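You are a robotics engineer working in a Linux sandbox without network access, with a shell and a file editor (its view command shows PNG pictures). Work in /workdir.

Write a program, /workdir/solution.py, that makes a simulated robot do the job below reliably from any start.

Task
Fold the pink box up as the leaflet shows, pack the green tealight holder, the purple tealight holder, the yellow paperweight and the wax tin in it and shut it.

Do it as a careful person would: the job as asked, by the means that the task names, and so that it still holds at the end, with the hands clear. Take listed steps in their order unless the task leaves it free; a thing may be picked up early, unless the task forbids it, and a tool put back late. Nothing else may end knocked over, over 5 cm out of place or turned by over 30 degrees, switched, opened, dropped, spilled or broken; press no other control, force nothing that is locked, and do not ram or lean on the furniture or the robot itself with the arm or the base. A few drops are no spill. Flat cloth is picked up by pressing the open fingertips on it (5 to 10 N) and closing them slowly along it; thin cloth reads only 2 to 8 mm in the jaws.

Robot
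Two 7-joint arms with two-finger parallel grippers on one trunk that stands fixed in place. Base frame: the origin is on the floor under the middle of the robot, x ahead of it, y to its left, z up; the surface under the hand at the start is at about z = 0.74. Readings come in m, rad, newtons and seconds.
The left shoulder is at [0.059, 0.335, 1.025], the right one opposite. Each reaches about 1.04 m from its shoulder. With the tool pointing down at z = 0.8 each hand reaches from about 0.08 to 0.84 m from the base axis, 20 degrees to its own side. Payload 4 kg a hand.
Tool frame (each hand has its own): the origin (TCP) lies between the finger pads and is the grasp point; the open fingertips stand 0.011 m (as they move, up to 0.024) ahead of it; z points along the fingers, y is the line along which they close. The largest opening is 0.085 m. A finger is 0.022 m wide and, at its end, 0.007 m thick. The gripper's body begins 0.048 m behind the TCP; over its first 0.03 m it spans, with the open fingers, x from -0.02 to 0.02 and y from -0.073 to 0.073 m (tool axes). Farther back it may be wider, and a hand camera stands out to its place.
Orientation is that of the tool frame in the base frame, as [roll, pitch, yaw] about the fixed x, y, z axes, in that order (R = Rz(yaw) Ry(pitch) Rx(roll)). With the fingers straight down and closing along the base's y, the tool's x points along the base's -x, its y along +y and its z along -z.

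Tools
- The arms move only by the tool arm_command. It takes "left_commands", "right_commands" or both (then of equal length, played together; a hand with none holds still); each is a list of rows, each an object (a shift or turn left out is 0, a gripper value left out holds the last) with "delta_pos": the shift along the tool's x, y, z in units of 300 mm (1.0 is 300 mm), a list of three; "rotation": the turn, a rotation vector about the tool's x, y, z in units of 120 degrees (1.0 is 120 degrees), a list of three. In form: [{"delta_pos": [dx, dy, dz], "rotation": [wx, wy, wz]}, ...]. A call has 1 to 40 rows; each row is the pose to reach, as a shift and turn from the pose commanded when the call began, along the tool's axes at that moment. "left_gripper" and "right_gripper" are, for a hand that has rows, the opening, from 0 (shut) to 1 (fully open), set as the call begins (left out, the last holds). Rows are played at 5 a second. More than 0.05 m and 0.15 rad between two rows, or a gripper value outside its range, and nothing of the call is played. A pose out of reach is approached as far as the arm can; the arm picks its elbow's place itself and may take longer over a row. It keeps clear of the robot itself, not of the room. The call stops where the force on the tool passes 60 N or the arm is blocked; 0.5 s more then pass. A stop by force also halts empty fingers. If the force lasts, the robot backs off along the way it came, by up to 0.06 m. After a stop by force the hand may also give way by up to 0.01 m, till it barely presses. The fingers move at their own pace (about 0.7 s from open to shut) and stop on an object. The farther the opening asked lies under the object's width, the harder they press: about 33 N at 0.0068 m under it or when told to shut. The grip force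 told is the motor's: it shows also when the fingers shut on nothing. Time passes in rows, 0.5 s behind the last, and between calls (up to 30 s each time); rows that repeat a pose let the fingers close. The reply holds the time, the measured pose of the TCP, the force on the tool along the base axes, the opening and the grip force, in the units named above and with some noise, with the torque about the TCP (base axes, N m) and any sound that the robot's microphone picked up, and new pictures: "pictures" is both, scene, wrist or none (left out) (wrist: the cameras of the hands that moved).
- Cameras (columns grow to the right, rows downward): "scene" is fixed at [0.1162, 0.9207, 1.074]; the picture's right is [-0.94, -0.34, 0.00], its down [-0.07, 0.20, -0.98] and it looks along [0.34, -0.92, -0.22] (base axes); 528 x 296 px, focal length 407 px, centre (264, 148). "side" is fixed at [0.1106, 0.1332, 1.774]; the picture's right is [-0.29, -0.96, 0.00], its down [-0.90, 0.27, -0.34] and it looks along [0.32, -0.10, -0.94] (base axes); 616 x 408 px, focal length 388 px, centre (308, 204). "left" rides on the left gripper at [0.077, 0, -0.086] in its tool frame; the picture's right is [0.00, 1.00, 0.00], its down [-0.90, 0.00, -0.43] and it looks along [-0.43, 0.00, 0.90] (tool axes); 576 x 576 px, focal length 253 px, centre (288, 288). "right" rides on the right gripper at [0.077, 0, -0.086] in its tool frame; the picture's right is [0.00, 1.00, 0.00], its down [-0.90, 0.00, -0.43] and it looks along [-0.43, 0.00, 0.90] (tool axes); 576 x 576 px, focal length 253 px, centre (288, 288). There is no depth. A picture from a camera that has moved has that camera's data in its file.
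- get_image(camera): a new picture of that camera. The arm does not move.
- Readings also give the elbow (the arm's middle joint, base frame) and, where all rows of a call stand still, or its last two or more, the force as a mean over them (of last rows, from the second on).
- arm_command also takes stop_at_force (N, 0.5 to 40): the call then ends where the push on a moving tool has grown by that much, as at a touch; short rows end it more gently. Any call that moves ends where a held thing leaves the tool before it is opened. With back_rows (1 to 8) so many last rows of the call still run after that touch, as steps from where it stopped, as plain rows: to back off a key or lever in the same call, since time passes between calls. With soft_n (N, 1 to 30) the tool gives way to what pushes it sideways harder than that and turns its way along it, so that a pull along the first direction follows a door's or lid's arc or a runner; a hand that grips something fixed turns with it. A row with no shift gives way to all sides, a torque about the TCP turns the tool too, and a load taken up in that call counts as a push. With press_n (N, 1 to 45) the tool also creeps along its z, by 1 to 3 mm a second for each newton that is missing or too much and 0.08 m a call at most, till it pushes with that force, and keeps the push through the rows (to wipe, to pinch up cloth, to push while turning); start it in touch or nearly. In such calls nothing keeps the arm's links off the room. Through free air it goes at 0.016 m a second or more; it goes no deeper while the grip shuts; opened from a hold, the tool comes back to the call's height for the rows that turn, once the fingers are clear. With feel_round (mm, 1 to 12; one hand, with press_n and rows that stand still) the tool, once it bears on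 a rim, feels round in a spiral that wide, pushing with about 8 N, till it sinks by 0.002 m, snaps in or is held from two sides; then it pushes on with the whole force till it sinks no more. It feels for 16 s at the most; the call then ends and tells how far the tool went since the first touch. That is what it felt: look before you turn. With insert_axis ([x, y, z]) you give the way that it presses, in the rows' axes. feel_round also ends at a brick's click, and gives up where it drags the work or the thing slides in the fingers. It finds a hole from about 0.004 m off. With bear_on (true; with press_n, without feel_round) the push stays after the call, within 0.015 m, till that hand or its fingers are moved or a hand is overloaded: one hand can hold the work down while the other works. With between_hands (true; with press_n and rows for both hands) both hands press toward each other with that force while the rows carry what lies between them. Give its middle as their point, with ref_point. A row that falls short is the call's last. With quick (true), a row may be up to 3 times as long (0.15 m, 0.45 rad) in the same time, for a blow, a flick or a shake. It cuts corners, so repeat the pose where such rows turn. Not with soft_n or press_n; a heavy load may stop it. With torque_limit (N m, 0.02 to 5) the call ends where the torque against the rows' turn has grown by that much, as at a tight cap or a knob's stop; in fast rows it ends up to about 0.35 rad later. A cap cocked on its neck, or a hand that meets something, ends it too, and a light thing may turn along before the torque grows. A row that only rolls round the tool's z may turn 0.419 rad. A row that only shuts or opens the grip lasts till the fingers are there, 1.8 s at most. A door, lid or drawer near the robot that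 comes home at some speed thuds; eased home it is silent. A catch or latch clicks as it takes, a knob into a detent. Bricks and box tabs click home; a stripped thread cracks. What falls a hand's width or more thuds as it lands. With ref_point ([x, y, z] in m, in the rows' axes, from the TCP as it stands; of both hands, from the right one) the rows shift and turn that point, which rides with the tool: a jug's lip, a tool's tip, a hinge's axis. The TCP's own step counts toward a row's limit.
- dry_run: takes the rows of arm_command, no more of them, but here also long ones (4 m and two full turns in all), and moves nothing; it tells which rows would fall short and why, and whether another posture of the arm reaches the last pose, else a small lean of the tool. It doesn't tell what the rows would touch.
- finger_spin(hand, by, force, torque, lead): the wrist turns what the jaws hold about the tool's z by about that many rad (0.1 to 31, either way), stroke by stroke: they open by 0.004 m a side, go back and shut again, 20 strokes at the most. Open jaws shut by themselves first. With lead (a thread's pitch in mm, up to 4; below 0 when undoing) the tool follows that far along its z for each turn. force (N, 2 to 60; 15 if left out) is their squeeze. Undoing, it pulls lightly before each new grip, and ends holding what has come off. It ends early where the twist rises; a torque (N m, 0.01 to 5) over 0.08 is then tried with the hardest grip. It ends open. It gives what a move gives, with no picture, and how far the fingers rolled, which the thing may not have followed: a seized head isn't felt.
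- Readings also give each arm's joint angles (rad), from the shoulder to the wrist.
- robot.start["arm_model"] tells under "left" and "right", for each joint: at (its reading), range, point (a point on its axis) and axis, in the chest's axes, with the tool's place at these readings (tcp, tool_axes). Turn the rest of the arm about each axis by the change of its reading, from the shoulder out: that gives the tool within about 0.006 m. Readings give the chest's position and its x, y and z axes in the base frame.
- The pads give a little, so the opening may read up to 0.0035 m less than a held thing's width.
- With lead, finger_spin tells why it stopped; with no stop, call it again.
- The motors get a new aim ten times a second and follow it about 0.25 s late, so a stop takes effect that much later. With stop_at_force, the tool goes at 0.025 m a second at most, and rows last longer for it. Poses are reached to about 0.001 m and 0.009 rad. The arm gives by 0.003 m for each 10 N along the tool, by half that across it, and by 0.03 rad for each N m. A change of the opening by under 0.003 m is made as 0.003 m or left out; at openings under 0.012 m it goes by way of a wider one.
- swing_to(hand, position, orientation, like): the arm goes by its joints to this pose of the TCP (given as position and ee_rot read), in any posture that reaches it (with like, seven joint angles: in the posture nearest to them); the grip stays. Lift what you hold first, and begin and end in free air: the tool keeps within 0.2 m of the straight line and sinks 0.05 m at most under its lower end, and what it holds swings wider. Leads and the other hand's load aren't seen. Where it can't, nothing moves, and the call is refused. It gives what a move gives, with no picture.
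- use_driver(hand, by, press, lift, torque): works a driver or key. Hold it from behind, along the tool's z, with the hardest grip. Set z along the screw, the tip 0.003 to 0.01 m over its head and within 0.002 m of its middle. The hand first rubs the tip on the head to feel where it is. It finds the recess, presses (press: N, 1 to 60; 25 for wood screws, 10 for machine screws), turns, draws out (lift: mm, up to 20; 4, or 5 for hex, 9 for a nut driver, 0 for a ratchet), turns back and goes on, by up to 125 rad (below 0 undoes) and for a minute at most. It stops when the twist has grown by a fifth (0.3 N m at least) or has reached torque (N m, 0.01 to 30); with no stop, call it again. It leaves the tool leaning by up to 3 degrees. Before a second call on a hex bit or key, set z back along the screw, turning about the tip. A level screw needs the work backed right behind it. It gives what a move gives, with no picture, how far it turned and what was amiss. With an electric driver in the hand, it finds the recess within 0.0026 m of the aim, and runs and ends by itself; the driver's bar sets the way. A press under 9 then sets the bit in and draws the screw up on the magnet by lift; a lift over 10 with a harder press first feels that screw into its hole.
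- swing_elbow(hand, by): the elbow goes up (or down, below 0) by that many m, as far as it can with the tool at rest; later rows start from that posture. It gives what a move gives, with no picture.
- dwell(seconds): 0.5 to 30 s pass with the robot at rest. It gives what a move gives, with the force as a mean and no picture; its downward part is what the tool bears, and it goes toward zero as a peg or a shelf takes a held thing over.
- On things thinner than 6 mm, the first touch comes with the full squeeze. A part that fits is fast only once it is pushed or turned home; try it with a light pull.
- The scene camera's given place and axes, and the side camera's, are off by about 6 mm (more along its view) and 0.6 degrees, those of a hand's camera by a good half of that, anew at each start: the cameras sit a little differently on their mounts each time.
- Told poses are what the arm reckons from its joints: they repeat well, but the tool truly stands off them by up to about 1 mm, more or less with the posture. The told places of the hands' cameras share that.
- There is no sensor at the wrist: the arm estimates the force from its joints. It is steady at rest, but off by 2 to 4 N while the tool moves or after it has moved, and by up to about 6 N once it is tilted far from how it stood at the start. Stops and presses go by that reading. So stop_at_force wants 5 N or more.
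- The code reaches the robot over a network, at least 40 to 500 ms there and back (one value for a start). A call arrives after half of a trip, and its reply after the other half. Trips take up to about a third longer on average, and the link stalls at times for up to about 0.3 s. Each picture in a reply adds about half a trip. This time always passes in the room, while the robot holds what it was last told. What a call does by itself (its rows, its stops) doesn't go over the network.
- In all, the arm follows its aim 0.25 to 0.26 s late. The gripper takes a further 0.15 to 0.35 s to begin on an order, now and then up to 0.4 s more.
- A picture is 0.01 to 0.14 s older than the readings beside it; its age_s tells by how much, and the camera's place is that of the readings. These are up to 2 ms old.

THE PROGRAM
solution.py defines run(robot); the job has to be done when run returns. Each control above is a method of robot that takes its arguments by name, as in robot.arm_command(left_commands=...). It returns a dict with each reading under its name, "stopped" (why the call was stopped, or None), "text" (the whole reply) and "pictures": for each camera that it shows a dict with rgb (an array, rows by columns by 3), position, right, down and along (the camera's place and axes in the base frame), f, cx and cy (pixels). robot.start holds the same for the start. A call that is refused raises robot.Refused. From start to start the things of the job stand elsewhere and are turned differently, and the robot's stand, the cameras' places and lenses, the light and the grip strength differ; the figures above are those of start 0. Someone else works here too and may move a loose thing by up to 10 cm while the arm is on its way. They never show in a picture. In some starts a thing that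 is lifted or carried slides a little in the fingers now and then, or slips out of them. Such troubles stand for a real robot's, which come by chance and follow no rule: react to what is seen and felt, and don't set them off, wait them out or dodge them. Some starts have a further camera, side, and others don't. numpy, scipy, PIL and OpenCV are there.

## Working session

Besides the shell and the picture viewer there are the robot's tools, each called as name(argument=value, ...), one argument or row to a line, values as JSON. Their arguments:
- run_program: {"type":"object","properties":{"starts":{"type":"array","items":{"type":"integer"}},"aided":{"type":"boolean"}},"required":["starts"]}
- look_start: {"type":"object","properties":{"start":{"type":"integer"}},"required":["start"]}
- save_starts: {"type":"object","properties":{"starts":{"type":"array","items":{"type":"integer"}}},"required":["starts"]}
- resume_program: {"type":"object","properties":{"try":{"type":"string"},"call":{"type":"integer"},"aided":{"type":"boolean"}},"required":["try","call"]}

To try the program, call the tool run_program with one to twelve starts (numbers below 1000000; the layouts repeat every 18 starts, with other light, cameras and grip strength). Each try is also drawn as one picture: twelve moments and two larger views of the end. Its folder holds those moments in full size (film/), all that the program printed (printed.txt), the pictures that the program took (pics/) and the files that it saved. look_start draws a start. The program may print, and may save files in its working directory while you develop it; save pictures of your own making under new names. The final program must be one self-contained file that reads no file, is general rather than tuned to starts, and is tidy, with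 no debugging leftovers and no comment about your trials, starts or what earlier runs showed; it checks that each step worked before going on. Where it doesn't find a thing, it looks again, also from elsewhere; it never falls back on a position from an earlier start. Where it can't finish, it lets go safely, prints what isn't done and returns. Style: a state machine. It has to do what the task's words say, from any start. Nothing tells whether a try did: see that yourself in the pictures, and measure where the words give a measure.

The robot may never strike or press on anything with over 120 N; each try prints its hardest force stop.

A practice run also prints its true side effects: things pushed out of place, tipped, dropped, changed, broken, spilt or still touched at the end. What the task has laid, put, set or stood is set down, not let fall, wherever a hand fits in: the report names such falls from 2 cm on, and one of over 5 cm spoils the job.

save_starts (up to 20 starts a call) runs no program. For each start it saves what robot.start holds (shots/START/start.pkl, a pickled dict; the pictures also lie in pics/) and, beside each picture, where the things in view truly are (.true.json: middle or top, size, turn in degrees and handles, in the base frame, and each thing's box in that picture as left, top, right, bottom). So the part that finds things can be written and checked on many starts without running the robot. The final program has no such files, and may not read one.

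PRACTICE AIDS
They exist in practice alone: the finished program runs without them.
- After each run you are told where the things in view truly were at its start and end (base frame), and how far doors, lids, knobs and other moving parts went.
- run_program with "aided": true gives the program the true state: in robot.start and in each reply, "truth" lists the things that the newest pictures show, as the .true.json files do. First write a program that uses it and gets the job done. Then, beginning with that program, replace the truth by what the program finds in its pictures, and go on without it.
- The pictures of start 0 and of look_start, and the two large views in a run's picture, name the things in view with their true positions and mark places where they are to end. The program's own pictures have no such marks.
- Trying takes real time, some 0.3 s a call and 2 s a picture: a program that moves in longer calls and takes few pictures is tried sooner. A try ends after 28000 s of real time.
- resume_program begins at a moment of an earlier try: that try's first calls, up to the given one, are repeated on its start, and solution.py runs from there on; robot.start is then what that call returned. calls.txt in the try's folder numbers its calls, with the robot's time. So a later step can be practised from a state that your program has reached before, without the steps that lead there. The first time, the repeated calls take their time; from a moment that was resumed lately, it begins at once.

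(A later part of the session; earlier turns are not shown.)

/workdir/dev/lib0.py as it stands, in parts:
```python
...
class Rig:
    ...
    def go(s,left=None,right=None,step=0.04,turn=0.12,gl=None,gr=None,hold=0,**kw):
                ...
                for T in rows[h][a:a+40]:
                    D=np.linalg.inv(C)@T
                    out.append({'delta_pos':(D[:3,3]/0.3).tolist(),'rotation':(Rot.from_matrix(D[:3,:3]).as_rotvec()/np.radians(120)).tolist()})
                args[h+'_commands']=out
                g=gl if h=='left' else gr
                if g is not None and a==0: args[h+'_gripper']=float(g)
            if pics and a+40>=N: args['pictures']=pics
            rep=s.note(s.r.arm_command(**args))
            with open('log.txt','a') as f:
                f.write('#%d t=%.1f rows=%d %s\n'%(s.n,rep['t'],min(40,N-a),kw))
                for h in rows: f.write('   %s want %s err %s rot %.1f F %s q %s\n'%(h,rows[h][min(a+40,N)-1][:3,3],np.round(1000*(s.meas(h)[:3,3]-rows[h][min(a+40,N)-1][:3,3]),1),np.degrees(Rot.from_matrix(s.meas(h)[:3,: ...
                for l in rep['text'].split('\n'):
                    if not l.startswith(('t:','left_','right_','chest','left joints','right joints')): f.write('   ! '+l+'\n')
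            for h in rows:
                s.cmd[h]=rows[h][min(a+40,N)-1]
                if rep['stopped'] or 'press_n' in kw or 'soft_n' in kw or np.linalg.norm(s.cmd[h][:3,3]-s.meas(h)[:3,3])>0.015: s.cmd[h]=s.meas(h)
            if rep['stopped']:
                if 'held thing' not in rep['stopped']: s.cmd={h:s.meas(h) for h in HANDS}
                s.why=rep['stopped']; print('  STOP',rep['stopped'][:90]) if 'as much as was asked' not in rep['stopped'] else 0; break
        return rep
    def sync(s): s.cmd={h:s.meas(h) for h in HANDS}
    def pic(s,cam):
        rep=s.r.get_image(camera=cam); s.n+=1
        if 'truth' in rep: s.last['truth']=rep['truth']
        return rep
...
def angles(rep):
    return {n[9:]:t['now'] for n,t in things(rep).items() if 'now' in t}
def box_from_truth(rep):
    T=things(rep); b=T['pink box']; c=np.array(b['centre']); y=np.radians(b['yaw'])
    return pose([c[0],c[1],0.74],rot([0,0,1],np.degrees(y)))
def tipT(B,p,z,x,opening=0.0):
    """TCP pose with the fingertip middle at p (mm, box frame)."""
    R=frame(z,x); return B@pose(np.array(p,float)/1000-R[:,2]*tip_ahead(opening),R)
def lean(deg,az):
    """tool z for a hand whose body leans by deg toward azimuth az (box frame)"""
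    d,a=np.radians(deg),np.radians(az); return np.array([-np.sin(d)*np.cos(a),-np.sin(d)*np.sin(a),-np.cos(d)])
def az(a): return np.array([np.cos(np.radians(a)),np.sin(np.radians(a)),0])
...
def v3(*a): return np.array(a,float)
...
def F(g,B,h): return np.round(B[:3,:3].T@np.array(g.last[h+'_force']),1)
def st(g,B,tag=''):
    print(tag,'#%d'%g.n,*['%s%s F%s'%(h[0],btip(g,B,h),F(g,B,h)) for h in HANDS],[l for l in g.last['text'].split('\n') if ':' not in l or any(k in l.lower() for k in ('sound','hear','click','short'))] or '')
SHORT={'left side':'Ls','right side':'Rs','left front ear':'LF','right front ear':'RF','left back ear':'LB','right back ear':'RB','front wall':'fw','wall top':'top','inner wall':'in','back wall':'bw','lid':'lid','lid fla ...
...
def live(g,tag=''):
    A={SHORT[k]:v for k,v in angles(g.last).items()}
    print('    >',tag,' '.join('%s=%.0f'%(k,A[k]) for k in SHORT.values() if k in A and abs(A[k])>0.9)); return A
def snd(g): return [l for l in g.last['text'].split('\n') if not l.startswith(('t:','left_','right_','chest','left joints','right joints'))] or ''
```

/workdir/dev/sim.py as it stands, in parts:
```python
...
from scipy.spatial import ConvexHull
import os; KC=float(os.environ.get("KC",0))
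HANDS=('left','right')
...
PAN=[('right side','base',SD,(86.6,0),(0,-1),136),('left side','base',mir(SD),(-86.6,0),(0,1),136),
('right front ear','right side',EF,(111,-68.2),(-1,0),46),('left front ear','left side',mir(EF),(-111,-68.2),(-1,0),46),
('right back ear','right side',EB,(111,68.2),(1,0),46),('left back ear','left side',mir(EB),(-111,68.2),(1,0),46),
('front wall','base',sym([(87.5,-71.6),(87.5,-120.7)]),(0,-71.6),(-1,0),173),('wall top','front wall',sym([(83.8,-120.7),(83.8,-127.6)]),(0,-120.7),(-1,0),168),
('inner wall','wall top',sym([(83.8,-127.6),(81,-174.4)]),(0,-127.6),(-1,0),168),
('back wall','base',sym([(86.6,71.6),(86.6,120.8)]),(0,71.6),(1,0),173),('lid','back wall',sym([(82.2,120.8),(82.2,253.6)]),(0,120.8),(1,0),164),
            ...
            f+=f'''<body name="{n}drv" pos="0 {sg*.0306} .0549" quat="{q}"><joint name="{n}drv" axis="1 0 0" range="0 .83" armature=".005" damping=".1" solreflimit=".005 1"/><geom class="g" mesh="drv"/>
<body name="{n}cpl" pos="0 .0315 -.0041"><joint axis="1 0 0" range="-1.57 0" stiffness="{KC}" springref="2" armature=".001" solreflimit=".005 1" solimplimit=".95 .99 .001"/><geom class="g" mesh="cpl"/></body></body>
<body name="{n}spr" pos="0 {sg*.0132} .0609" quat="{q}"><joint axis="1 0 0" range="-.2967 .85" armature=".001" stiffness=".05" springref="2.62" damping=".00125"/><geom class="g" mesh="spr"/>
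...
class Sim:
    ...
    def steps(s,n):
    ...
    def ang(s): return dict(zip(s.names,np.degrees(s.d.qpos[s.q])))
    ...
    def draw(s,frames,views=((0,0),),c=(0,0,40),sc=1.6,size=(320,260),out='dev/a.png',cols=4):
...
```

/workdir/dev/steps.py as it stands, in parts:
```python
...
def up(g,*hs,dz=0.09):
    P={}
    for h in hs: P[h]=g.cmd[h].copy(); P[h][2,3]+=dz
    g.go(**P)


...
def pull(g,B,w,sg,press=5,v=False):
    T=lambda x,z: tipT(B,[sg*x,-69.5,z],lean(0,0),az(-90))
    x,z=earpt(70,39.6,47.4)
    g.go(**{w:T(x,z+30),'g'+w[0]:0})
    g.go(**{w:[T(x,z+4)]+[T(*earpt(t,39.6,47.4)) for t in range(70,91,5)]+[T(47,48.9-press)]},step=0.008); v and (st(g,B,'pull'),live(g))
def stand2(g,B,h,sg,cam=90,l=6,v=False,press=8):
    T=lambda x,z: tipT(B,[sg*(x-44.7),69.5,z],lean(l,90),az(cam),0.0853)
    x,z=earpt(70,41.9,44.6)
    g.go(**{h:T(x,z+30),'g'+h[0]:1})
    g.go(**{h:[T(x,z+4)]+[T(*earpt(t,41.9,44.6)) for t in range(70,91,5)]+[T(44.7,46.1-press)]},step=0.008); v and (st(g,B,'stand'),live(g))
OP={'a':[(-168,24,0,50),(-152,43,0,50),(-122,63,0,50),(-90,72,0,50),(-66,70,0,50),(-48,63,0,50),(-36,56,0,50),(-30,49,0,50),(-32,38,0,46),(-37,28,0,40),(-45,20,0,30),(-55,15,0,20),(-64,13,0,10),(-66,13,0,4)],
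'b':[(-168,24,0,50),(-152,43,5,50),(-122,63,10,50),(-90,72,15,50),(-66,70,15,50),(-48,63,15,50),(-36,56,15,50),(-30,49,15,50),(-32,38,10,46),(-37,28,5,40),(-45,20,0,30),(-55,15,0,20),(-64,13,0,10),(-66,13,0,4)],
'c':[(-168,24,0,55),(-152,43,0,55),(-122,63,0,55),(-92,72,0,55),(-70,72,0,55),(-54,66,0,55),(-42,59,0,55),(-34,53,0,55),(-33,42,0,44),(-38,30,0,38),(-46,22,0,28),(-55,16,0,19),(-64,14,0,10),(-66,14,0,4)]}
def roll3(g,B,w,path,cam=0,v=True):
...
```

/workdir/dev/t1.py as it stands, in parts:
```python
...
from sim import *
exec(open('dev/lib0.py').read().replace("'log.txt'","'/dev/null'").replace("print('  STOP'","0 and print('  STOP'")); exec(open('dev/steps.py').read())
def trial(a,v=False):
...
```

View /workdir/dev/a.png

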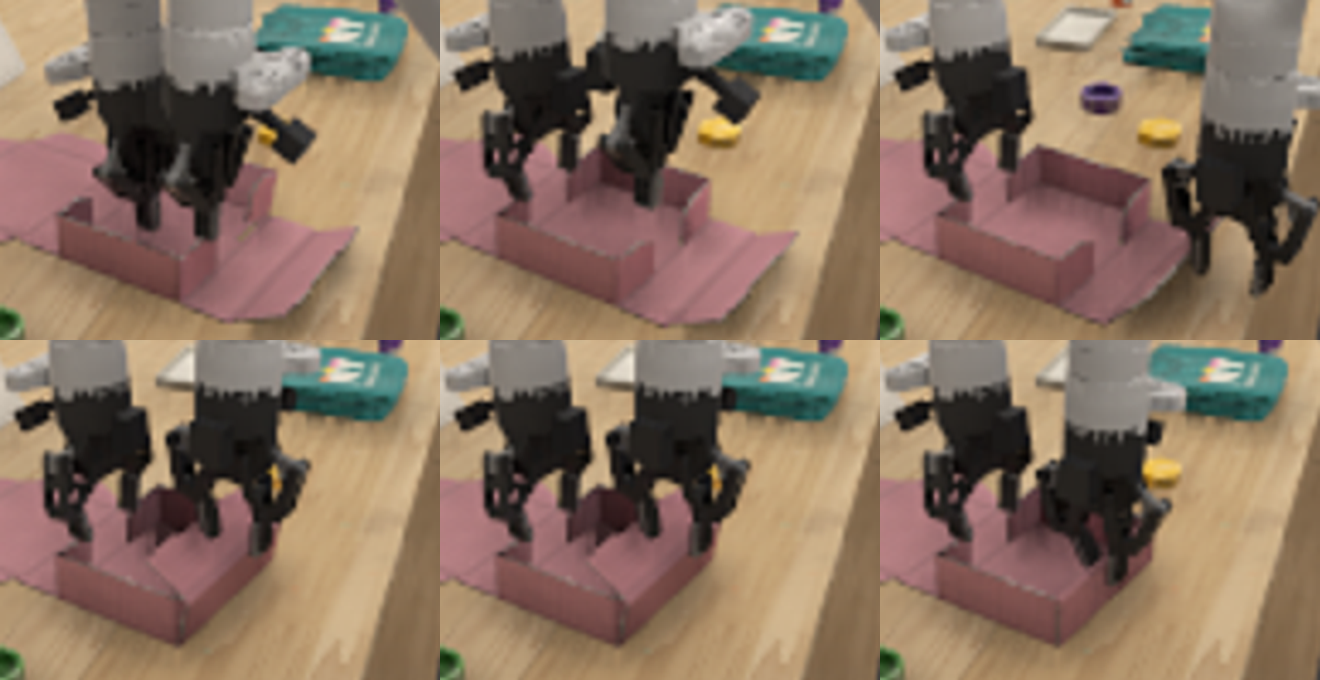

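```bash
cd /workdir; cat > dev/t3.py <<'E'
import sys,os; sys.path.insert(0,'dev')
from sim import *
exec(open('dev/lib0.py').read().replace("'log.txt'","'/dev/null'").replace("print('  STOP'","0 and print('  STOP'")); exec(open('dev/steps.py').read())
s=Sim(peaks={**{n:(133 if 'side' in n else 162) for n,*_ in PAN[:6]},'wall top':51,'inner wall':16},My=1.1,mu_cc=.8,mu_p=.9,mu_f=.8)
g=Rig(s); B=box_from_truth(s.start)
g.go(left=tipT(B,[-60,-170,120],lean(0,0),az(-90)))
pull(g,B,'left',-1); g.go(right=tipT(B,[0,70,120],lean(0,0),az(90))); stand2(g,B,'right',1,press=8); up(g,'left',dz=0.04); st(g,B)
g.go(right=tipT(B,[0,69.5,46.1-14],lean(6,90),az(90),0.0853),step=.004); st(g,B)
roll3(g,B,'left','a',0,True)
E
for k in 0.06 0.075; do (KC=$k python3 dev/t3.py | cut -c1-150 | sed '3,6d' > /tmp/o$k) & done; wait; cat /tmp/o0.06 /tmp/o0.075
```

```text
 #7 l[-47.  -69.5  83.9] F[0. 0. 0.] r[-0.  69.5 43.6] F[ 0.   0.  10.2] 
 #8 l[-47.  -69.5  83.9] F[0. 0. 0.] r[-0.  69.4 36.2] F[ 0.  -0.2  7.4] 
(-66, 70, 49, -2.4) [-2.1  4. ]  Ls=90 LF=89 RF=89 LB=95 fw=73 top=47 in=12
(-48, 63, 49, -1.1) [-0.6  7.1]  Ls=90 LF=90 RF=90 LB=95 fw=88 top=50 in=13
(-36, 56, 49, -2.7) [-3.1  5.3]  Ls=89 LF=91 RF=91 LB=96 fw=91 top=66 in=13
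(-30, 49, 49, -3.2) [-4.2  5.2]  Ls=89 LF=91 RF=91 LB=96 fw=91 top=77 in=13
(-32, 38, 47, -0.5) [0.7 5.4]  Ls=90 LF=90 RF=90 LB=97 fw=89 top=90 in=14
(-37, 28, 53, -1.1) [-0.8  2.7]  Ls=90 LF=89 RF=89 LB=94 fw=80 top=80 in=14
(-45, 20, 48, 0.2) [-0.9  4.6]  Ls=90 LF=89 RF=89 LB=94 fw=81 top=84 in=15
(-55, 15, 42, 2.1) [-1.3  9.6]  Ls=90 LF=89 RF=89 LB=94 fw=81 top=89 in=15
(-64, 13, 37, 6.2) [-1.4 12.7]  Ls=90 LF=89 RF=89 LB=94 fw=82 top=91 in=14
(-66, 13, 34, 12.8) [-2.8 13.2]  Ls=90 LF=90 RF=90 LB=94 fw=84 top=92 in=13
 #7 l[-47.  -69.5  83.9] F[0. 0. 0.] r[-0.1 69.6 44.4] F[-0.1  0.  11.8] 
 #8 l[-47.  -69.5  83.9] F[0. 0. 0.] r[-0.  69.4 36.7] F[ 0.  -0.2  8.4] 
(-66, 70, 49, -2.6) [-2.2  3.2]  Ls=90 LF=89 RF=89 LB=91 fw=74 top=50 in=11
(-48, 63, 49, -1.6) [-0.9  5.4]  Ls=90 LF=90 RF=90 LB=91 fw=89 top=53 in=11
(-36, 56, 49, -3.2) [-3.8  4.7]  Ls=89 LF=91 RF=91 LB=92 fw=91 top=67 in=13
(-30, 49, 49, -2.8) [-3.1  5.2]  Ls=89 LF=91 RF=91 LB=93 fw=91 top=79 in=13
(-32, 38, 45, -1.2) [-0.4  6.5]  Ls=90 LF=90 RF=90 LB=93 fw=90 top=94 in=16
(-37, 28, 39, -0.4) [1.3 6.7]  Ls=90 LF=90 RF=90 LB=93 fw=90 top=96 in=34
(-45, 20, 29, 0.1) [2.7 6.6]  Ls=90 LF=90 RF=90 LB=93 fw=89 top=96 in=54
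(-55, 15, 20, 7.0) [ 7.4 10. ]  Ls=90 LF=90 RF=90 LB=92 fw=88 top=93 in=69
(-64, 13, 13, 25.8) [ 7.1 13.3]  Ls=90 LF=90 RF=90 LB=91 fw=89 top=77 in=97
(-66, 13, 9, 33.1) [ 2.3 11.9]  Ls=90 LF=89 RF=89 LB=91 fw=89 top=73 in=107
```

```bash
cd /workdir; sed -i 's/stiffness="{KC}" springref="2"/stiffness="{KC}" springref="{KP\/KC}"/; s/KC=float(os.environ.get("KC",0))/KC=float(os.environ.get("KC",1)); KP=float(os.environ.get("KP",0))/' dev/sim.py; r(){ (KC=$1 KP=$2 python3 dev/t3.py | cut -c1-150 | sed '3,7d; s/l\[.*r\[/r[/; s/Ls.*fw/fw/' > /tmp/o$1_$2) & }; r 1 0.02; r 2.5 0.0; wait; r 1 0.08; r 0.5 0.08; wait; paste /tmp/o1_0.02 /tmp/o2.5_0.0 | column -t -s$'\t'; paste /tmp/o1_0.08 /tmp/o0.5_0.08 | column -t -s$'\t'
```

```text
bash: column: command not found
bash: column: command not found
```

```bash
cd /workdir; paste /tmp/o1_0.02 /tmp/o2.5_0.0; paste /tmp/o1_0.08 /tmp/o0.5_0.08
```

```text
 #7 r[-0.  69.5 42.2] F[0.  0.  7.7] 	 #7 r[-0.  69.5 43.4] F[-0.1  0.1  9.9] 
 #8 r[-0.  69.4 36.9] F[ 0.  -0.2  8.7] 	 #8 r[ 0.  69.5 39.6] F[ 0.  -0.1 13.8] 
(-48, 63, 49, -1.7) [-1.1  5.1]  fw=89 top=52 in=11	(-48, 63, 49, -2.0) [-1.6  4.7]  fw=90 top=52 in=11
(-36, 56, 50, -3.1) [-3.8  4.7]  fw=91 top=63 in=13	(-36, 56, 49, -3.5) [-4.3  4.4]  fw=91 top=67 in=13
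(-30, 49, 50, -2.8) [-3.3  4.6]  fw=91 top=76 in=13	(-30, 49, 49, -2.6) [-2.5  4.4]  fw=91 top=78 in=14
(-32, 38, 46, -1.0) [0.  5.7]  fw=90 top=93 in=14	(-32, 38, 45, -1.2) [-0.1  5.5]  fw=90 top=94 in=14
(-37, 28, 40, -0.0) [1.6 6.9]  fw=89 top=97 in=31	(-37, 28, 39, -0.4) [1.3 6.3]  fw=90 top=97 in=31
(-45, 20, 29, 0.0) [2.6 6.8]  fw=89 top=96 in=54	(-45, 20, 29, -0.1) [2.4 6.4]  fw=89 top=96 in=51
(-55, 15, 20, 7.0) [ 8.  10.1]  fw=88 top=94 in=69	(-55, 15, 20, 7.6) [ 5.4 10.7]  fw=89 top=94 in=68
(-64, 13, 13, 27.6) [ 7.3 13.5]  fw=89 top=77 in=96	(-64, 13, 13, 27.8) [ 6.8 14. ]  fw=89 top=78 in=95
(-66, 13, 9, 33.1) [ 3.1 12. ]  fw=89 top=74 in=107	(-66, 13, 9, 33.1) [ 1.7 12.8]  fw=89 top=74 in=107
 #7 r[-0.  69.5 43.5] F[ 0.   0.  10.1] 	 #7 r[-0.  69.5 42.9] F[0.  0.  8.9] 
 #8 r[-0.  69.4 37.9] F[ 0.  -0.2 10.6] 	 #8 r[-0.  69.4 36.7] F[ 0.  -0.2  8.3] 
(-48, 63, 49, -1.8) [-1.2  5. ]  fw=90 top=53 in=11	(-48, 63, 49, -1.6) [-0.9  5.4]  fw=89 top=53 in=11
(-36, 56, 49, -3.2) [-3.7  4.5]  fw=91 top=68 in=13	(-36, 56, 50, -3.5) [-4.5  4.6]  fw=91 top=63 in=13
(-30, 49, 49, -2.7) [-3.   4.8]  fw=91 top=78 in=13	(-30, 49, 49, -3.2) [-4.   4.9]  fw=91 top=77 in=13
(-32, 38, 45, -1.4) [-0.6  5.8]  fw=91 top=94 in=14	(-32, 38, 46, -0.9) [0.  6.2]  fw=90 top=93 in=14
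(-37, 28, 39, -0.4) [1.4 6.3]  fw=90 top=97 in=31	(-37, 28, 40, -0.2) [1.2 7.7]  fw=90 top=97 in=33
(-45, 20, 29, -0.1) [2.4 6.4]  fw=89 top=96 in=52	(-45, 20, 29, 0.3) [3.  6.7]  fw=89 top=96 in=56
(-55, 15, 20, 7.5) [ 6.1 10.4]  fw=89 top=94 in=68	(-55, 15, 20, 7.1) [ 7.8 10.8]  fw=88 top=94 in=68
(-64, 13, 13, 27.8) [ 7.4 13.8]  fw=89 top=78 in=95	(-64, 13, 14, 30.2) [ 7.1 14.2]  fw=89 top=78 in=94
(-66, 13, 9, 33.1) [ 2.5 12.6]  fw=89 top=74 in=107	(-66, 13, 9, 33.1) [ 2.4 12.4]  fw=89 top=79 in=102
```

```bash
cd /workdir; sed -i "s/mu_p=.9,mu_f=.8/mu_p=float(sys.argv[1]),mu_f=float(sys.argv[1])/" dev/t3.py; r(){ (KC=$1 KP=$2 python3 dev/t3.py $3 | cut -c1-150 | sed '3,7d; s/l\[.*r\[/r[/; s/Ls.*fw/fw/' > /tmp/o$4) & }; r 0.001 0.0 1.6 a; r 0.02 0.05 1.6 b; wait; r 1 0.02 1.6 c; r 0.3 0.05 1.3 d; wait; paste /tmp/oa /tmp/ob; paste /tmp/oc /tmp/od
```

```text
 #7 r[-0.1 69.5 40.6] F[-0.2  0.   4.5] 	 #7 r[-0.  69.4 42.7] F[-0.1 -0.3  8.5] 
 #8 r[-0.1 69.4 34.5] F[-0.2 -0.1  4.4] 	 #8 r[ 0.1 69.2 35.2] F[ 0.1 -0.6  5.5] 
(-48, 63, 49, -2.8) [-2.9  3.7]  fw=55 top=66 in=14	(-48, 63, 50, -2.1) [-2.1  4.7]  fw=70 top=58 in=13
(-36, 56, 58, -2.5) [-2.2  1.3]  fw=68 top=56 in=10	(-36, 56, 53, -1.5) [-1.2  4.2]  fw=80 top=57 in=13
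(-30, 49, 62, -2.4) [-2.1  1.6]  fw=71 top=57 in=10	(-30, 49, 61, -2.0) [-1.8  1.7]  fw=87 top=46 in=9
(-32, 38, 59, -1.8) [-1.3  4.1]  fw=63 top=72 in=14	(-32, 38, 59, -1.1) [-0.3  4.8]  fw=81 top=60 in=14
(-37, 28, 55, -1.7) [-0.9  4.2]  fw=54 top=90 in=14	(-37, 28, 55, -1.0) [-0.1  4.6]  fw=72 top=80 in=14
(-45, 20, 48, -1.4) [-0.6  6.2]  fw=44 top=101 in=14	(-45, 20, 48, -0.0) [-1.   7.1]  fw=63 top=94 in=14
(-55, 15, 42, 0.5) [-4.9  7.9]  fw=37 top=103 in=14	(-55, 15, 42, 2.1) [-3.5 13.2]  fw=61 top=96 in=14
(-64, 13, 36, 1.1) [-6.   8.3]  fw=34 top=100 in=12	(-64, 13, 37, 5.0) [-5.2 16.1]  fw=61 top=95 in=13
(-66, 13, 34, 12.6) [-7.6  9.1]  fw=34 top=98 in=14	(-66, 13, 34, 5.5) [-6.7 17.5]  fw=65 top=92 in=11
 #7 r[-0.  69.4 43.1] F[ 0.  -0.2  9.2] 	 #7 r[ 0.  69.4 42.5] F[ 0.  -0.2  8.1] 
 #8 r[ 0.  69.3 37.9] F[ 0.  -0.5 10.6] 	 #8 r[-0.  69.3 35.9] F[ 0.  -0.5  6.9] 
(-48, 63, 49, -1.7) [-1.1  5.1]  fw=89 top=53 in=11	(-48, 63, 50, -1.6) [-1.5  5.6]  fw=80 top=50 in=13
(-36, 56, 50, -3.4) [-4.6  4.7]  fw=91 top=60 in=13	(-36, 56, 53, -1.0) [-0.7  5. ]  fw=90 top=48 in=12
(-30, 49, 51, -3.4) [-5.   5.1]  fw=91 top=71 in=13	(-30, 49, 55, -2.5) [-3.8  3.8]  fw=91 top=53 in=13
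(-32, 38, 47, -0.9) [-0.5  6.5]  fw=91 top=90 in=13	(-32, 38, 59, -0.6) [-0.6  4.1]  fw=90 top=53 in=13
(-37, 28, 44, 2.3) [4.5 7.6]  fw=88 top=96 in=19	(-37, 28, 55, -0.3) [0.  4.6]  fw=81 top=74 in=14
(-45, 20, 34, 2.5) [5.  8.1]  fw=88 top=96 in=50	(-45, 20, 48, 0.2) [-0.1  5.1]  fw=72 top=91 in=14
(-55, 15, 24, 10.5) [ 9.2 14. ]  fw=88 top=95 in=66	(-55, 15, 42, 2.6) [-1.5 11.9]  fw=71 top=93 in=14
(-64, 13, 23, 33.1) [10.1 16.8]  fw=88 top=91 in=73	(-64, 13, 36, 10.0) [ 0.6 14.2]  fw=72 top=90 in=20
(-66, 13, 23, 33.1) [ 6.8 15.9]  fw=88 top=87 in=78	(-66, 13, 33, 16.4) [-1.2 13.8]  fw=73 top=86 in=26
```

```bash
cd /workdir; sed -i 's/os.environ.get("KP",0)/os.environ.get("KP",.02)/' dev/sim.py; cat >> dev/steps.py <<'E'
def pass1(g,B,w,v=False):
    T=lambda y,z: tipT(B,[0,y,z],lean(0,0),az(-90))
    P=[(-171,22),(-156,45),(-126,66),(-96,74),(-73,72),(-59,66),(-45,58),(-31,53),(-27,47),(-29,38),(-34,28),(-38,23)]
    g.go(**{w:T(-192,80),'g'+w[0]:0}); g.go(**{w:[T(-192,2),T(-177,2)]},step=0.01)
    g.go(**{w:[T(*p) for p in P]},step=0.008); v and (st(g,B,'pass1'),live(g))
    g.go(**{w:[T(*p) for p in ((-34,28),(-29,38),(-28,52),(-38,66),(-50,85),(-50,120))]},step=0.008); v and live(g,'rest')
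P2={'a':[((-115,36),(-42,42)),((-92,43),(-26,62)),((-76,46),(-24,66)),((-76,46),(-30,62)),((-76,36),(-31,52)),((-78,22),(-34,36)),((-78,13),(-42,23)),((-77,12),(-50,16)),((-73,13),(-58,13)),((-69,13),(-67,13)),((-68,13),(-68,13))],
'b':[((-115,36),(-42,42)),((-92,43),(-26,62)),((-76,46),(-24,66)),((-76,46),(-30,62)),((-76,36),(-31,52)),((-78,22),(-34,36)),((-78,13),(-42,23)),((-77,10),(-50,17)),((-72,11),(-57,14)),((-69,13),(-67,13)),((-69,13.2),(-67,13.0))]}
def pass2(g,B,w,path,cam=0,v=True):
    def T(O,I):
        O,I=v3(0,*O),v3(0,*I); op=np.linalg.norm(I-O); l=np.degrees(np.arctan2(I[2]-O[2],I[1]-O[1]+1e-6))
        return tipT(B,(O+I)/2,lean(l,-90),az(cam),max(op,10)/1000),(op/85 if op>3 else 0)
    G='g'+w[0]; out=[]
    p,o=T((-115,110),(-42,116)); g.go(**{w:p,G:o})
    for O,I in P2[path]:
        p,o=T(O,I); g.go(**{w:p,G:o},step=0.006,hold=1); A={SHORT[k]:a for k,a in angles(g.last).items()}; out.append((A,F(g,B,w)))
        if v: print(I,(round(o*85),round(g.last[w+'_opening']*1000),g.last[w+'_finger_force']),F(g,B,w)[1:],snd(g),' '.join('%s=%.0f'%(k,A[k]) for k in ('LF','LB','fw','top','in') if k in A),flush=True)
        if g.last['stopped'] and 'held' not in g.last['stopped']: break
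    p,o=T((-82,13),(-50,13)); g.go(**{w:p,G:o},hold=2); v and live(g,'open'); g.go(**{w:T((-82,100),(-50,100))[0]}); return out
E
cat > dev/t3.py <<'E'
import sys,os; sys.path.insert(0,'dev')
from sim import *
exec(open('dev/lib0.py').read().replace("'log.txt'","'/dev/null'").replace("print('  STOP'","0 and print('  STOP'")); exec(open('dev/steps.py').read())
s=Sim(peaks={**{n:(133 if 'side' in n else 162) for n,*_ in PAN[:6]},'wall top':51,'inner wall':16},My=1.1,mu_t=.55,mu_cc=.8,mu_p=float(sys.argv[1]),mu_f=float(sys.argv[1]))
g=Rig(s); B=box_from_truth(s.start)
g.go(left=tipT(B,[-60,-170,120],lean(0,0),az(-90)))
pull(g,B,'left',-1); g.go(right=tipT(B,[0,70,120],lean(0,0),az(90))); stand2(g,B,'right',1,press=8); up(g,'left',dz=0.04)
pass1(g,B,'left',True); n=len(s.film); pass2(g,B,'left',sys.argv[2]); ang(g)
s.draw(n+np.arange(1,13),views=((0,5),),c=(0,-40,55),sc=1.5)
E
r(){ (KC=$1 KP=$2 python3 dev/t3.py $3 $5 | cut -c1-150  > /tmp/o$4) & }; r 1 0.02 1.3 a a; r 1 0.05 0.9 b b; wait; cat /tmp/oa /tmp/ob
```

```text
pass1 #10 l[ -0.  -35.5  30.8] F[ 0.   4.9 14.6] r[-0.  69.5 41.5] F[0.  0.  6.5] 
    >  Ls=90 Rs=90 LF=90 RF=90 LB=95 RB=95 fw=90 top=99 in=58
    > rest Ls=90 Rs=90 LF=89 RF=89 LB=96 RB=96 fw=46 top=51 in=28
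(-42, 42) (73, 73, -2.3) [0. 0.]  LF=89 LB=97 fw=46 top=51 in=28
(-26, 62) (69, 68, -1.0) [-2.   1.8]  LF=89 LB=97 fw=53 top=53 in=28
(-24, 66) (56, 56, -0.0) [-3.6  4.8]  LF=89 LB=97 fw=72 top=56 in=28
(-30, 62) (49, 50, 10.7) [-5.   8.9]  LF=89 LB=97 fw=68 top=59 in=27
(-31, 52) (48, 54, 23.6) [-4.3  9.1]  LF=89 LB=98 fw=64 top=73 in=27
(-34, 36) (46, 58, 22.0) [ 1.1 12.8]  LF=89 LB=98 fw=62 top=71 in=47
(-42, 23) (37, 53, 21.3) [16.8 25.6]  LF=89 LB=96 fw=62 top=69 in=50
(-50, 16) (27, 47, 4.9) [-6.2 22. ]  LF=88 LB=89 fw=30 top=89 in=37
(-58, 13) (15, 39, 12.3) [-10.9  16.1]  LF=93 LB=94 fw=26 top=92 in=37
(-67, 13) (0, 27, 24.3) [-11.5   9.5]  LF=87 LB=122 fw=22 top=84 in=32
(-68, 13) (0, 27, 24.3) [-10.5   8.8]  LF=88 LB=124 fw=20 top=83 in=34
    > open Ls=90 Rs=90 LF=88 RF=88 LB=125 RB=125 fw=13 top=76 in=43
   >>  #26 Ls=90 Rs=90 LF=89 RF=89 LB=125 RB=125 fw=46 top=51 in=28 ([-0.0001, 0.0298, 0.7415], -0.0, 0)
pass1 #10 l[ -0.  -36.6  27.1] F[0.  2.7 7.8] r[-0.  69.7 42.2] F[0.  0.3 7.8] 
    >  Ls=90 Rs=90 LF=90 RF=90 LB=88 RB=88 fw=90 top=97 in=50
    > rest Ls=90 Rs=90 LF=90 RF=90 LB=89 RB=89 fw=46 top=51 in=23
(-42, 42) (73, 73, -2.3) [0. 0.]  LF=90 LB=90 fw=46 top=51 in=23
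(-26, 62) (69, 69, -0.2) [-3.2  2.9]  LF=90 LB=90 fw=63 top=51 in=23
(-24, 66) (56, 55, 0.2) [-4.1  5.6]  LF=90 LB=90 fw=83 top=51 in=23
(-30, 62) (49, 52, 29.6) [-4.5  6.5]  LF=90 LB=90 fw=79 top=49 in=31
(-31, 52) (48, 52, 33.1) [-9.5 22.7]  LF=90 LB=90 fw=74 top=51 in=33
(-34, 36) (46, 61, 21.2) [1.6 0.2]  LF=90 LB=92 fw=75 top=45 in=80
(-42, 23) (37, 56, 22.2) [8.6 6. ]  LF=90 LB=91 fw=82 top=28 in=106
(-50, 17) (28, 27, -0.7) [1.1 2. ]  LF=90 LB=88 fw=87 top=68 in=88
(-57, 14) (15, 15, 7.2) [-2.6  1.3]  LF=90 LB=90 fw=89 top=76 in=96
(-67, 13) (0, 9, 33.1) [-1.2  0.1]  LF=89 LB=90 fw=89 top=72 in=108
(-67, 13.0) (0, 9, 33.1) [-2.1  5.3]  LF=90 LB=91 fw=91 top=72 in=109
    > open Ls=90 Rs=90 LF=90 RF=90 LB=90 RB=90 fw=89 top=73 in=105
   >>  #26 Ls=90 Rs=90 LF=90 RF=90 LB=90 RB=90 fw=89 top=74 in=104 ([-0.0, -0.0002, 0.7415], -0.0, 0)
```

View /workdir/dev/a.png

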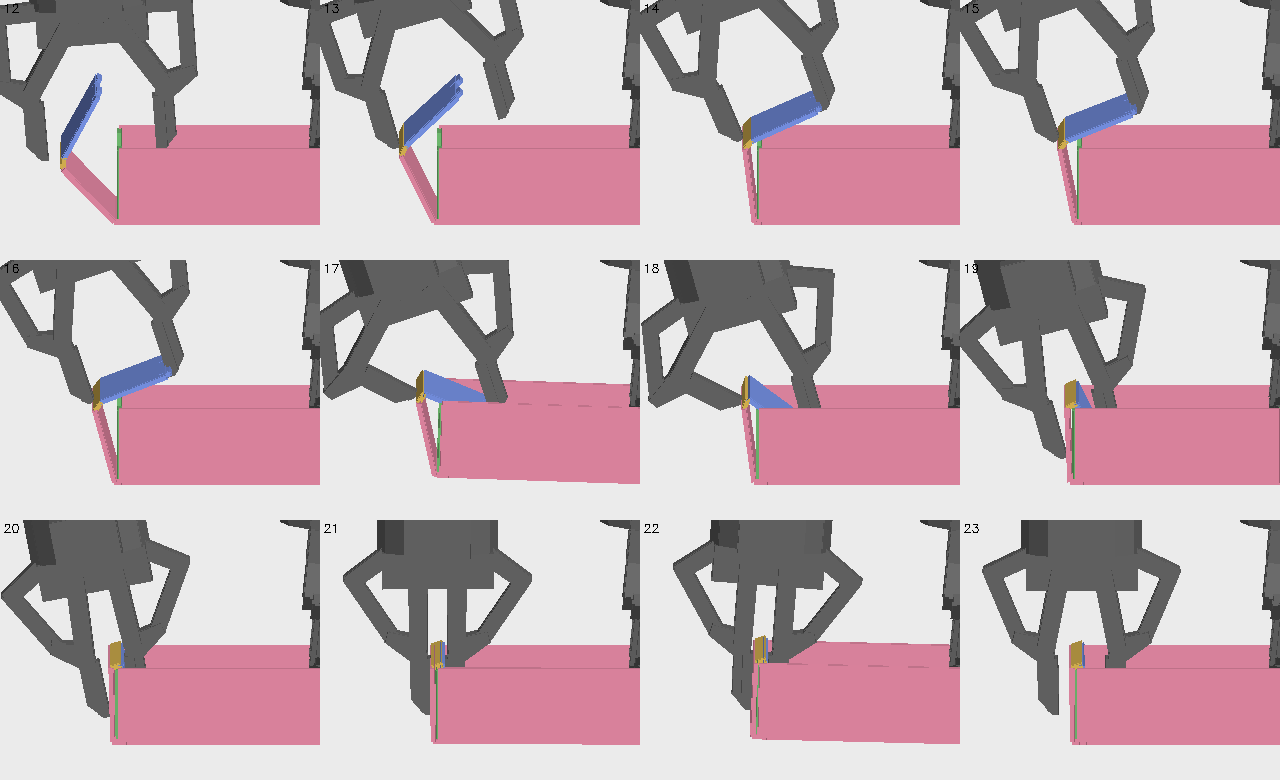

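```bash
cd /workdir; grep -E "^\(-" runs/018_start7/printed.txt runs/019_start7/printed.txt | cut -c6-170 | sed 's/_start7.printed.txt//'
```

```text
018:(-178, 10, 48, 0.0) [-0.1 -4.5  1.1]     >  Ls=70 Rs=70 LF=87 RF=87 LB=86 RB=88 top=28 in=4
018:(-168, 24, 48, 0.0) [-0.5 -3.1  0.3]     >  Ls=70 Rs=70 LF=87 RF=87 LB=86 RB=88 top=42 in=8
018:(-152, 44, 48, 0.2) [-0.6 -1.1 -2.1]     >  Ls=70 Rs=70 LF=87 RF=87 LB=86 RB=88 fw=11 top=48 in=10
018:(-122, 66, 48, 0.1) [-0.3 -1.1 -2.2]     >  Ls=70 Rs=70 LF=87 RF=87 LB=86 RB=88 fw=29 top=54 in=12
018:(-86, 78, 48, 0.2) [-0.6 -1.4 -1.4]     >  Ls=70 Rs=70 LF=87 RF=87 LB=86 RB=88 fw=56 top=50 in=11
018:(-54, 76, 48, 0.1) [-0.2 -2.6  0.5]     >  Ls=70 Rs=70 LF=90 RF=90 LB=86 RB=88 fw=79 top=50 in=10
018:(-38, 67, 49, 0.9) [-0.2 -2.   2. ]     >  Ls=73 Rs=73 LF=110 RF=111 LB=86 RB=88 fw=92 top=50 in=11
018:(-30, 55, 50, 3.2) [-1.4 -3.3 10.2]     >  Ls=77 Rs=76 LF=120 RF=121 LB=86 RB=88 fw=96 top=53 in=16
018:(-28, 42, 54, 12.7) [-1.5  2.1 24.6]     >  Ls=78 Rs=78 LF=121 RF=122 LB=86 RB=88 fw=95 top=48 in=29
018:(-32, 30, 49, 1.9) [-1.9 -0.2  1.9] ['stopped in row 3 (left hand): the held thing left the tool; the commanded pose is now the measured one']
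018:(-38, 20, 50, 6.5) [-0.4  2.7 11.2]     >  Ls=78 Rs=78 LF=106 RF=106 LB=86 RB=88 fw=88 top=46 in=37
018:(-49, 14, 47, 6.0) [0.6 0.  4.4] ['stopped in row 2 (left hand): the held thing left the tool; the commanded pose is now the measured one']   
018:(-58, 12, 46, 5.3) [0.6 0.  3.5] ['stopped in row 4 (left hand): the held thing left the tool; the commanded pose is now the measured one']   
018:(-63.5, 12, 46, 4.5) [1.5 4.1 9.8]     >  Ls=85 Rs=85 LF=94 RF=95 LB=86 RB=88 fw=76 top=58 in=50
019:(-122, 63, 48, 0.0) [ 0.5 -2.  -0.5]     >  Ls=70 Rs=70 LF=87 RF=87 LB=86 RB=88 fw=30 top=55 in=11
019:(-90, 72, 48, 0.0) [ 0.4 -2.  -2.2]     >  Ls=70 Rs=70 LF=87 RF=87 LB=86 RB=88 fw=51 top=55 in=12
019:(-64, 66, 49, 0.0) [ 0.3 -2.4  0.1]     >  Ls=70 Rs=70 LF=87 RF=87 LB=86 RB=88 fw=63 top=69 in=12
019:(-48, 57, 49, 2.2) [-1.3 -0.6  4.3]     >  Ls=74 Rs=73 LF=112 RF=113 LB=86 RB=88 fw=82 top=69 in=12
019:(-40, 51, 50, 3.6) [-0.7 -0.2  6.7]     >  Ls=79 Rs=79 LF=128 RF=128 LB=86 RB=88 fw=92 top=69 in=12
019:(-40, 49, 39, 3.6) [-1.6  1.4  8.3]     >  Ls=80 Rs=80 LF=130 RF=131 LB=86 RB=88 fw=93 top=69 in=12
019:(-39, 38, 40, 7.3) [-4.5 -0.  23.8]     >  Ls=82 Rs=82 LF=133 RF=134 LB=86 RB=88 fw=94 top=69 in=13
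019:(-39, 24, 51, 5.1) [ 1.5 -1.3  7.8]     >  Ls=89 Rs=89 LF=121 RF=120 LB=86 RB=88 fw=81 top=90 in=10
019:(-52, 22, 51, 4.7) [0.1 2.8 5.6]     >  Ls=88 Rs=88 LF=113 RF=113 LB=86 RB=88 fw=77 top=90 in=11
019:(-63.5, 20, 51, 4.7) [0.4 5.1 7.1]     >  Ls=90 Rs=90 LF=108 RF=107 LB=86 RB=88 fw=72 top=95 in=12
019:(-65, 20, 51, 4.8) [0.8 3.6 6.4]     >  Ls=90 Rs=90 LF=107 RF=107 LB=86 RB=88 fw=72 top=95 in=12
```

```bash
cd /workdir; cat >> dev/steps.py <<'E'
OP['d']=[(-168,24,0,50),(-152,43,8,50),(-122,63,15,50),(-90,72,20,50),(-66,70,22,50),(-50,64,22,50),(-38,58,22,50),(-32,50,22,50),(-32,40,20,50),(-37,29,15,46),(-44,22,10,38),(-50,19,5,30),(-57,18,2,18),(-62,18,0,11),(-68,18,0,0),(-68,19,-4,0)]
E
sed -i "s/^pass1.*/n=len(s.film); roll3(g,B,'left',sys.argv[2]); ang(g)/; s/n+np.arange(1,13)/n+np.arange(6,18)/" dev/t3.py
r(){ (KC=$1 KP=$2 python3 dev/t3.py $3 $5 | cut -c1-150 | sed '1,4d; s/Ls.*LB/LB/' > /tmp/o$4) & }; r 1 0.02 1.6 a d; r 0.3 0.05 1.1 b d; wait; paste /tmp/oa /tmp/ob
```

```text
(-66, 70, 49, -1.7) [-2.3  3.7]  LB=89 fw=79 top=41 in=9	(-66, 70, 49, -1.6) [-2.3  3.9]  LB=90 fw=78 top=41 in=10
(-50, 64, 49, -1.1) [-2.  5.]  LB=89 fw=90 top=45 in=11	(-50, 64, 49, -0.6) [-1.1  5.5]  LB=90 fw=90 top=45 in=11
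(-38, 58, 51, -2.4) [-5.5  4. ]  LB=93 fw=91 top=51 in=13	(-38, 58, 55, -2.3) [-4.   1.8]  LB=91 fw=91 top=42 in=10
(-32, 50, 55, -1.4) [-4.9  4.2]  LB=93 fw=91 top=55 in=13	(-32, 50, 59, -1.7) [-3.4  1.7]  LB=92 fw=91 top=44 in=11
(-32, 40, 61, 1.2) [-0.5  4.7]  LB=94 fw=88 top=53 in=12	(-32, 40, 62, -0.0) [-0.5  4.3]  LB=91 fw=90 top=48 in=13
(-37, 29, 59, 1.4) [-0.2  5.8]  LB=94 fw=81 top=72 in=13	(-37, 29, 59, 0.0) [-0.2  5.9]  LB=91 fw=83 top=70 in=13
(-44, 22, 54, 1.4) [-0.3  5.8]  LB=94 fw=75 top=86 in=13	(-44, 22, 54, -0.2) [-0.3  5.9]  LB=91 fw=77 top=85 in=13
(-50, 19, 49, 4.2) [-0.1  4.9]  LB=94 fw=74 top=91 in=13	(-50, 19, 49, 1.4) [-0.1  5. ]  LB=91 fw=76 top=90 in=13
(-57, 18, 41, 12.6) [0.1 4.2]  LB=94 fw=79 top=90 in=13	(-57, 18, 41, 4.7) [-0.4  5.6]  LB=92 fw=83 top=87 in=12
(-62, 18, 37, 11.0) [-0.5  5.9]  LB=94 fw=84 top=88 in=13	(-62, 18, 37, 3.2) [-0.4  5.5]  LB=92 fw=87 top=86 in=12
(-68, 18, 31, 33.1) [-6.   7.9]  LB=95 fw=88 top=87 in=9	(-68, 18, 31, 33.1) [-5.8  7.1]  LB=93 fw=89 top=88 in=9
(-68, 19, 30, 33.1) [-6.3  7.6]  LB=95 fw=90 top=86 in=9	(-68, 19, 30, 33.1) [-6.6  7. ]  LB=94 fw=90 top=87 in=9
   >>  #28 LB=100 RB=100 fw=46 top=47 in=4 ([-0.0001, 0.0091, 0.7415], -0.0, 0)	   >>  #28 LB=95 RB=95 fw=46 top=46 in=3 ([-0.0001, 0.0058, 0.7415], -0.0, 0)
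```

```bash
cd /workdir; cat >> dev/steps.py <<'E'
def hook(g,B,w,x=-32,l=12,v=False):
    T=lambda y,z,l=l: tipT(B,[x,y,z],lean(l,180),az(-90))
    P=[(-171,22),(-156,45),(-126,66),(-96,74),(-73,72),(-59,66),(-45,58),(-31,53),(-27,47),(-29,38),(-33,30)]
    g.go(**{w:T(-192,80),'g'+w[0]:0}); g.go(**{w:[T(-192,3),T(-177,3)]},step=0.01)
    g.go(**{w:[T(*p) for p in P]},step=0.008); v and (st(g,B,'hook'),live(g))
def seat(g,B,h,x=55,l=12,z=11,v=False):
    T=lambda y,z,op: tipT(B,[x,y,z],lean(l,0),az(0),op/1000); G='g'+h[0]
    up(g,h,dz=0.06); v and live(g,'let go')
    g.go(**{h:tipT(B,[70,50,110],lean(l,0),az(0),0.06),G:62/85}); g.go(**{h:T(-52,90,62)}); g.go(**{h:T(-52,z,62)},step=0.02); v and (st(g,B,'down'),live(g))
    for y,op in ((-54,44),(-59,30),(-64,18),(-67,8),(-68,0)):
        g.go(**{h:T(y,z,max(op,9)),G:op/85},step=0.004,hold=2); v and (print(op,round(g.last[h+'_opening']*1000,1),g.last[h+'_finger_force'],F(g,B,h),snd(g),end=''),live(g))
    return T
E
sed -i "s/^n=len(s.film); roll3.*/hook(g,B,'left',v=True); n=len(s.film); T=seat(g,B,'right',v=True); g.go(right=T(-66,11,25),gr=25\/85,hold=2); up(g,'left','right'); ang(g)/; s/^s.draw.*/s.draw(n+np.array([3,4,5,8]),views=((0,5),(90,10),(-90,5)),c=(0,-40,85),sc=1.2,cols=3)/" dev/t3.py
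r(){ (KC=$1 KP=$2 python3 dev/t3.py $3 $5 | cut -c1-150 | sed 's/Ls.*LB/LB/' > /tmp/o$4) & }; r 1 0.02 1.6 a d; r 0.3 0.05 1.1 b d; wait; cat /tmp/oa /tmp/ob
```

```text
hook #10 l[-32.4 -32.   38.5] F[-0.6  2.3 15.7] r[ 0.3 69.6 42. ] F[0.5 0.3 7.3] 
    >  LB=102 RB=98 fw=91 top=99 in=43
    > let go LB=87 RB=87 fw=90 top=98 in=47
down #14 l[-31.9 -31.3  32.6] F[0.2 3.2 4.9] r[ 54.8 -52.   11.2] F[-0.4 -0.1  0.6] 
    >  LB=87 RB=87 fw=88 top=93 in=45
44 43.7 1.8 [-0.6  0.1 -1.5]     >  LB=87 RB=87 fw=88 top=92 in=46
30 30.0 5.5 [ 0.   0.  -0.5]     >  LB=87 RB=87 fw=88 top=78 in=79
18 17.9 6.1 [ 0.  -0.1 -0.4]     >  LB=87 RB=87 fw=88 top=80 in=91
8 9.5 17.0 [ 0.   0.  -0.5]     >  LB=87 RB=87 fw=89 top=79 in=102
0 8.8 33.1 [ 0.   0.  -0.4]     >  LB=87 RB=87 fw=89 top=82 in=99
   >>  #22 LB=87 RB=87 fw=89 top=85 in=94 ([-0.002, 0.0012, 0.7415], 0.4, 0)
hook #10 l[-32.1 -32.2  36.4] F[-0.1  1.8 11.8] r[ 0.3 69.4 40.6] F[ 0.6 -0.1  4.9] 
    >  LB=98 RB=95 fw=91 top=98 in=41
    > let go LB=87 RB=87 fw=90 top=97 in=43
down #14 l[-32.  -31.4  32.6] F[0. 3. 5.] r[ 55.  -52.   10.9] F[0. 0. 0.] 
    >  LB=87 RB=87 fw=88 top=93 in=42
44 43.8 2.7 [ 0.   0.5 -1.2]     >  LB=87 RB=87 fw=88 top=93 in=45
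30 30.2 6.3 [ 0.   0.  -0.5]     >  LB=87 RB=87 fw=88 top=75 in=82
18 18.1 7.4 [ 0.   0.  -0.4]     >  LB=87 RB=87 fw=88 top=80 in=90
8 9.5 16.9 [ 0.1  0.  -0.5]     >  LB=87 RB=87 fw=89 top=79 in=101
0 8.7 33.1 [ 0.   0.  -0.4]     >  LB=87 RB=87 fw=89 top=83 in=98
   >>  #22 LB=87 RB=87 fw=89 top=85 in=94 ([-0.0014, 0.001, 0.7415], 0.3, 0)
```

View /workdir/dev/a.png

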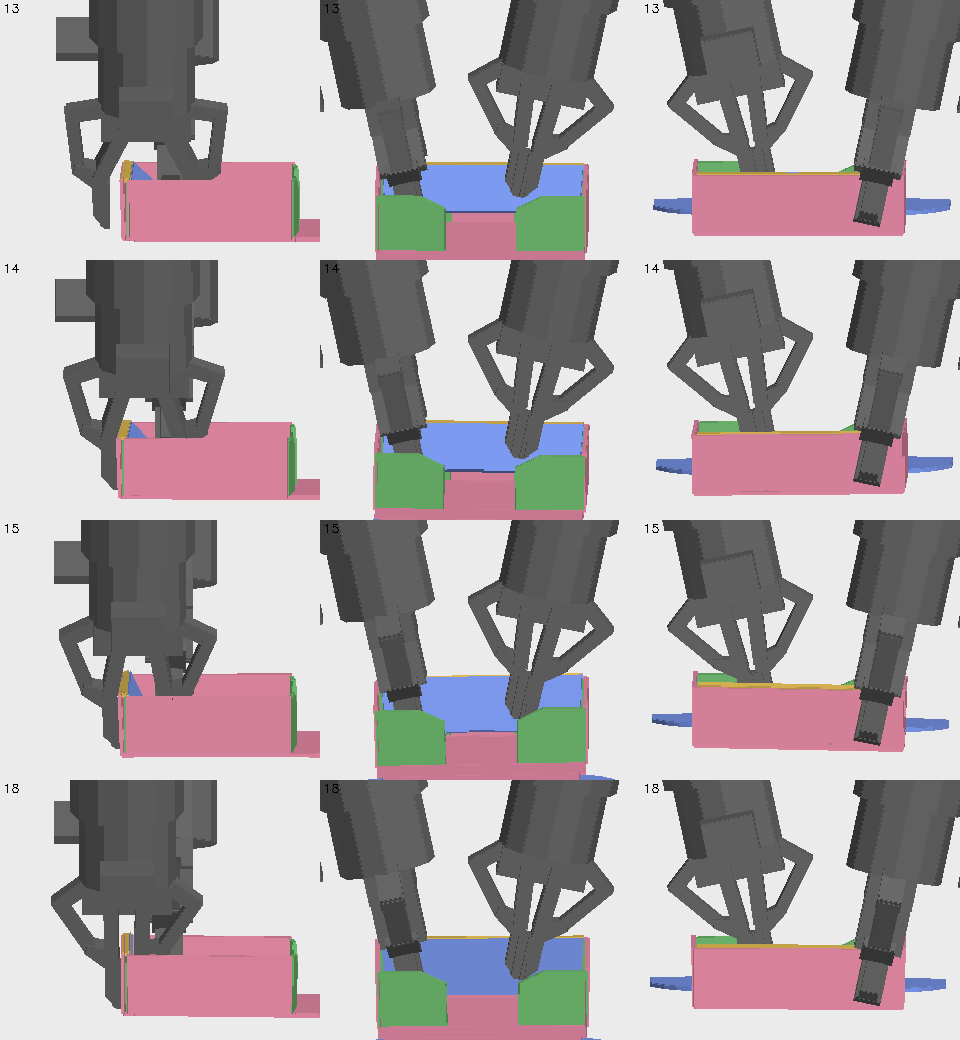

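```bash
cd /workdir; cat > dev/e5.py <<'E'
def run(robot):
    g=Rig(robot); B=box_from_truth(g.pic('side')); print(B[:2,3])
    g.go(right=tipT(B,[0,69.5,46.1-11],lean(6,90),az(90),0.0853),step=.004); st(g,B)
    g.go(left=tipT(B,[-40,-170,120],lean(0,0),az(-90)))
    hook(g,B,'left',v=True); ang(g)
    T=seat(g,B,'right',v=True); g.go(right=T(-66,11,25),gr=25/85,hold=2); print(snd(g)); live(g); g.sync()
    up(g,'left','right'); ang(g,'end',('side','left','right'))
E
cat dev/lib0.py dev/steps.py dev/e5.py > solution.py
```

```text
(no output)
```

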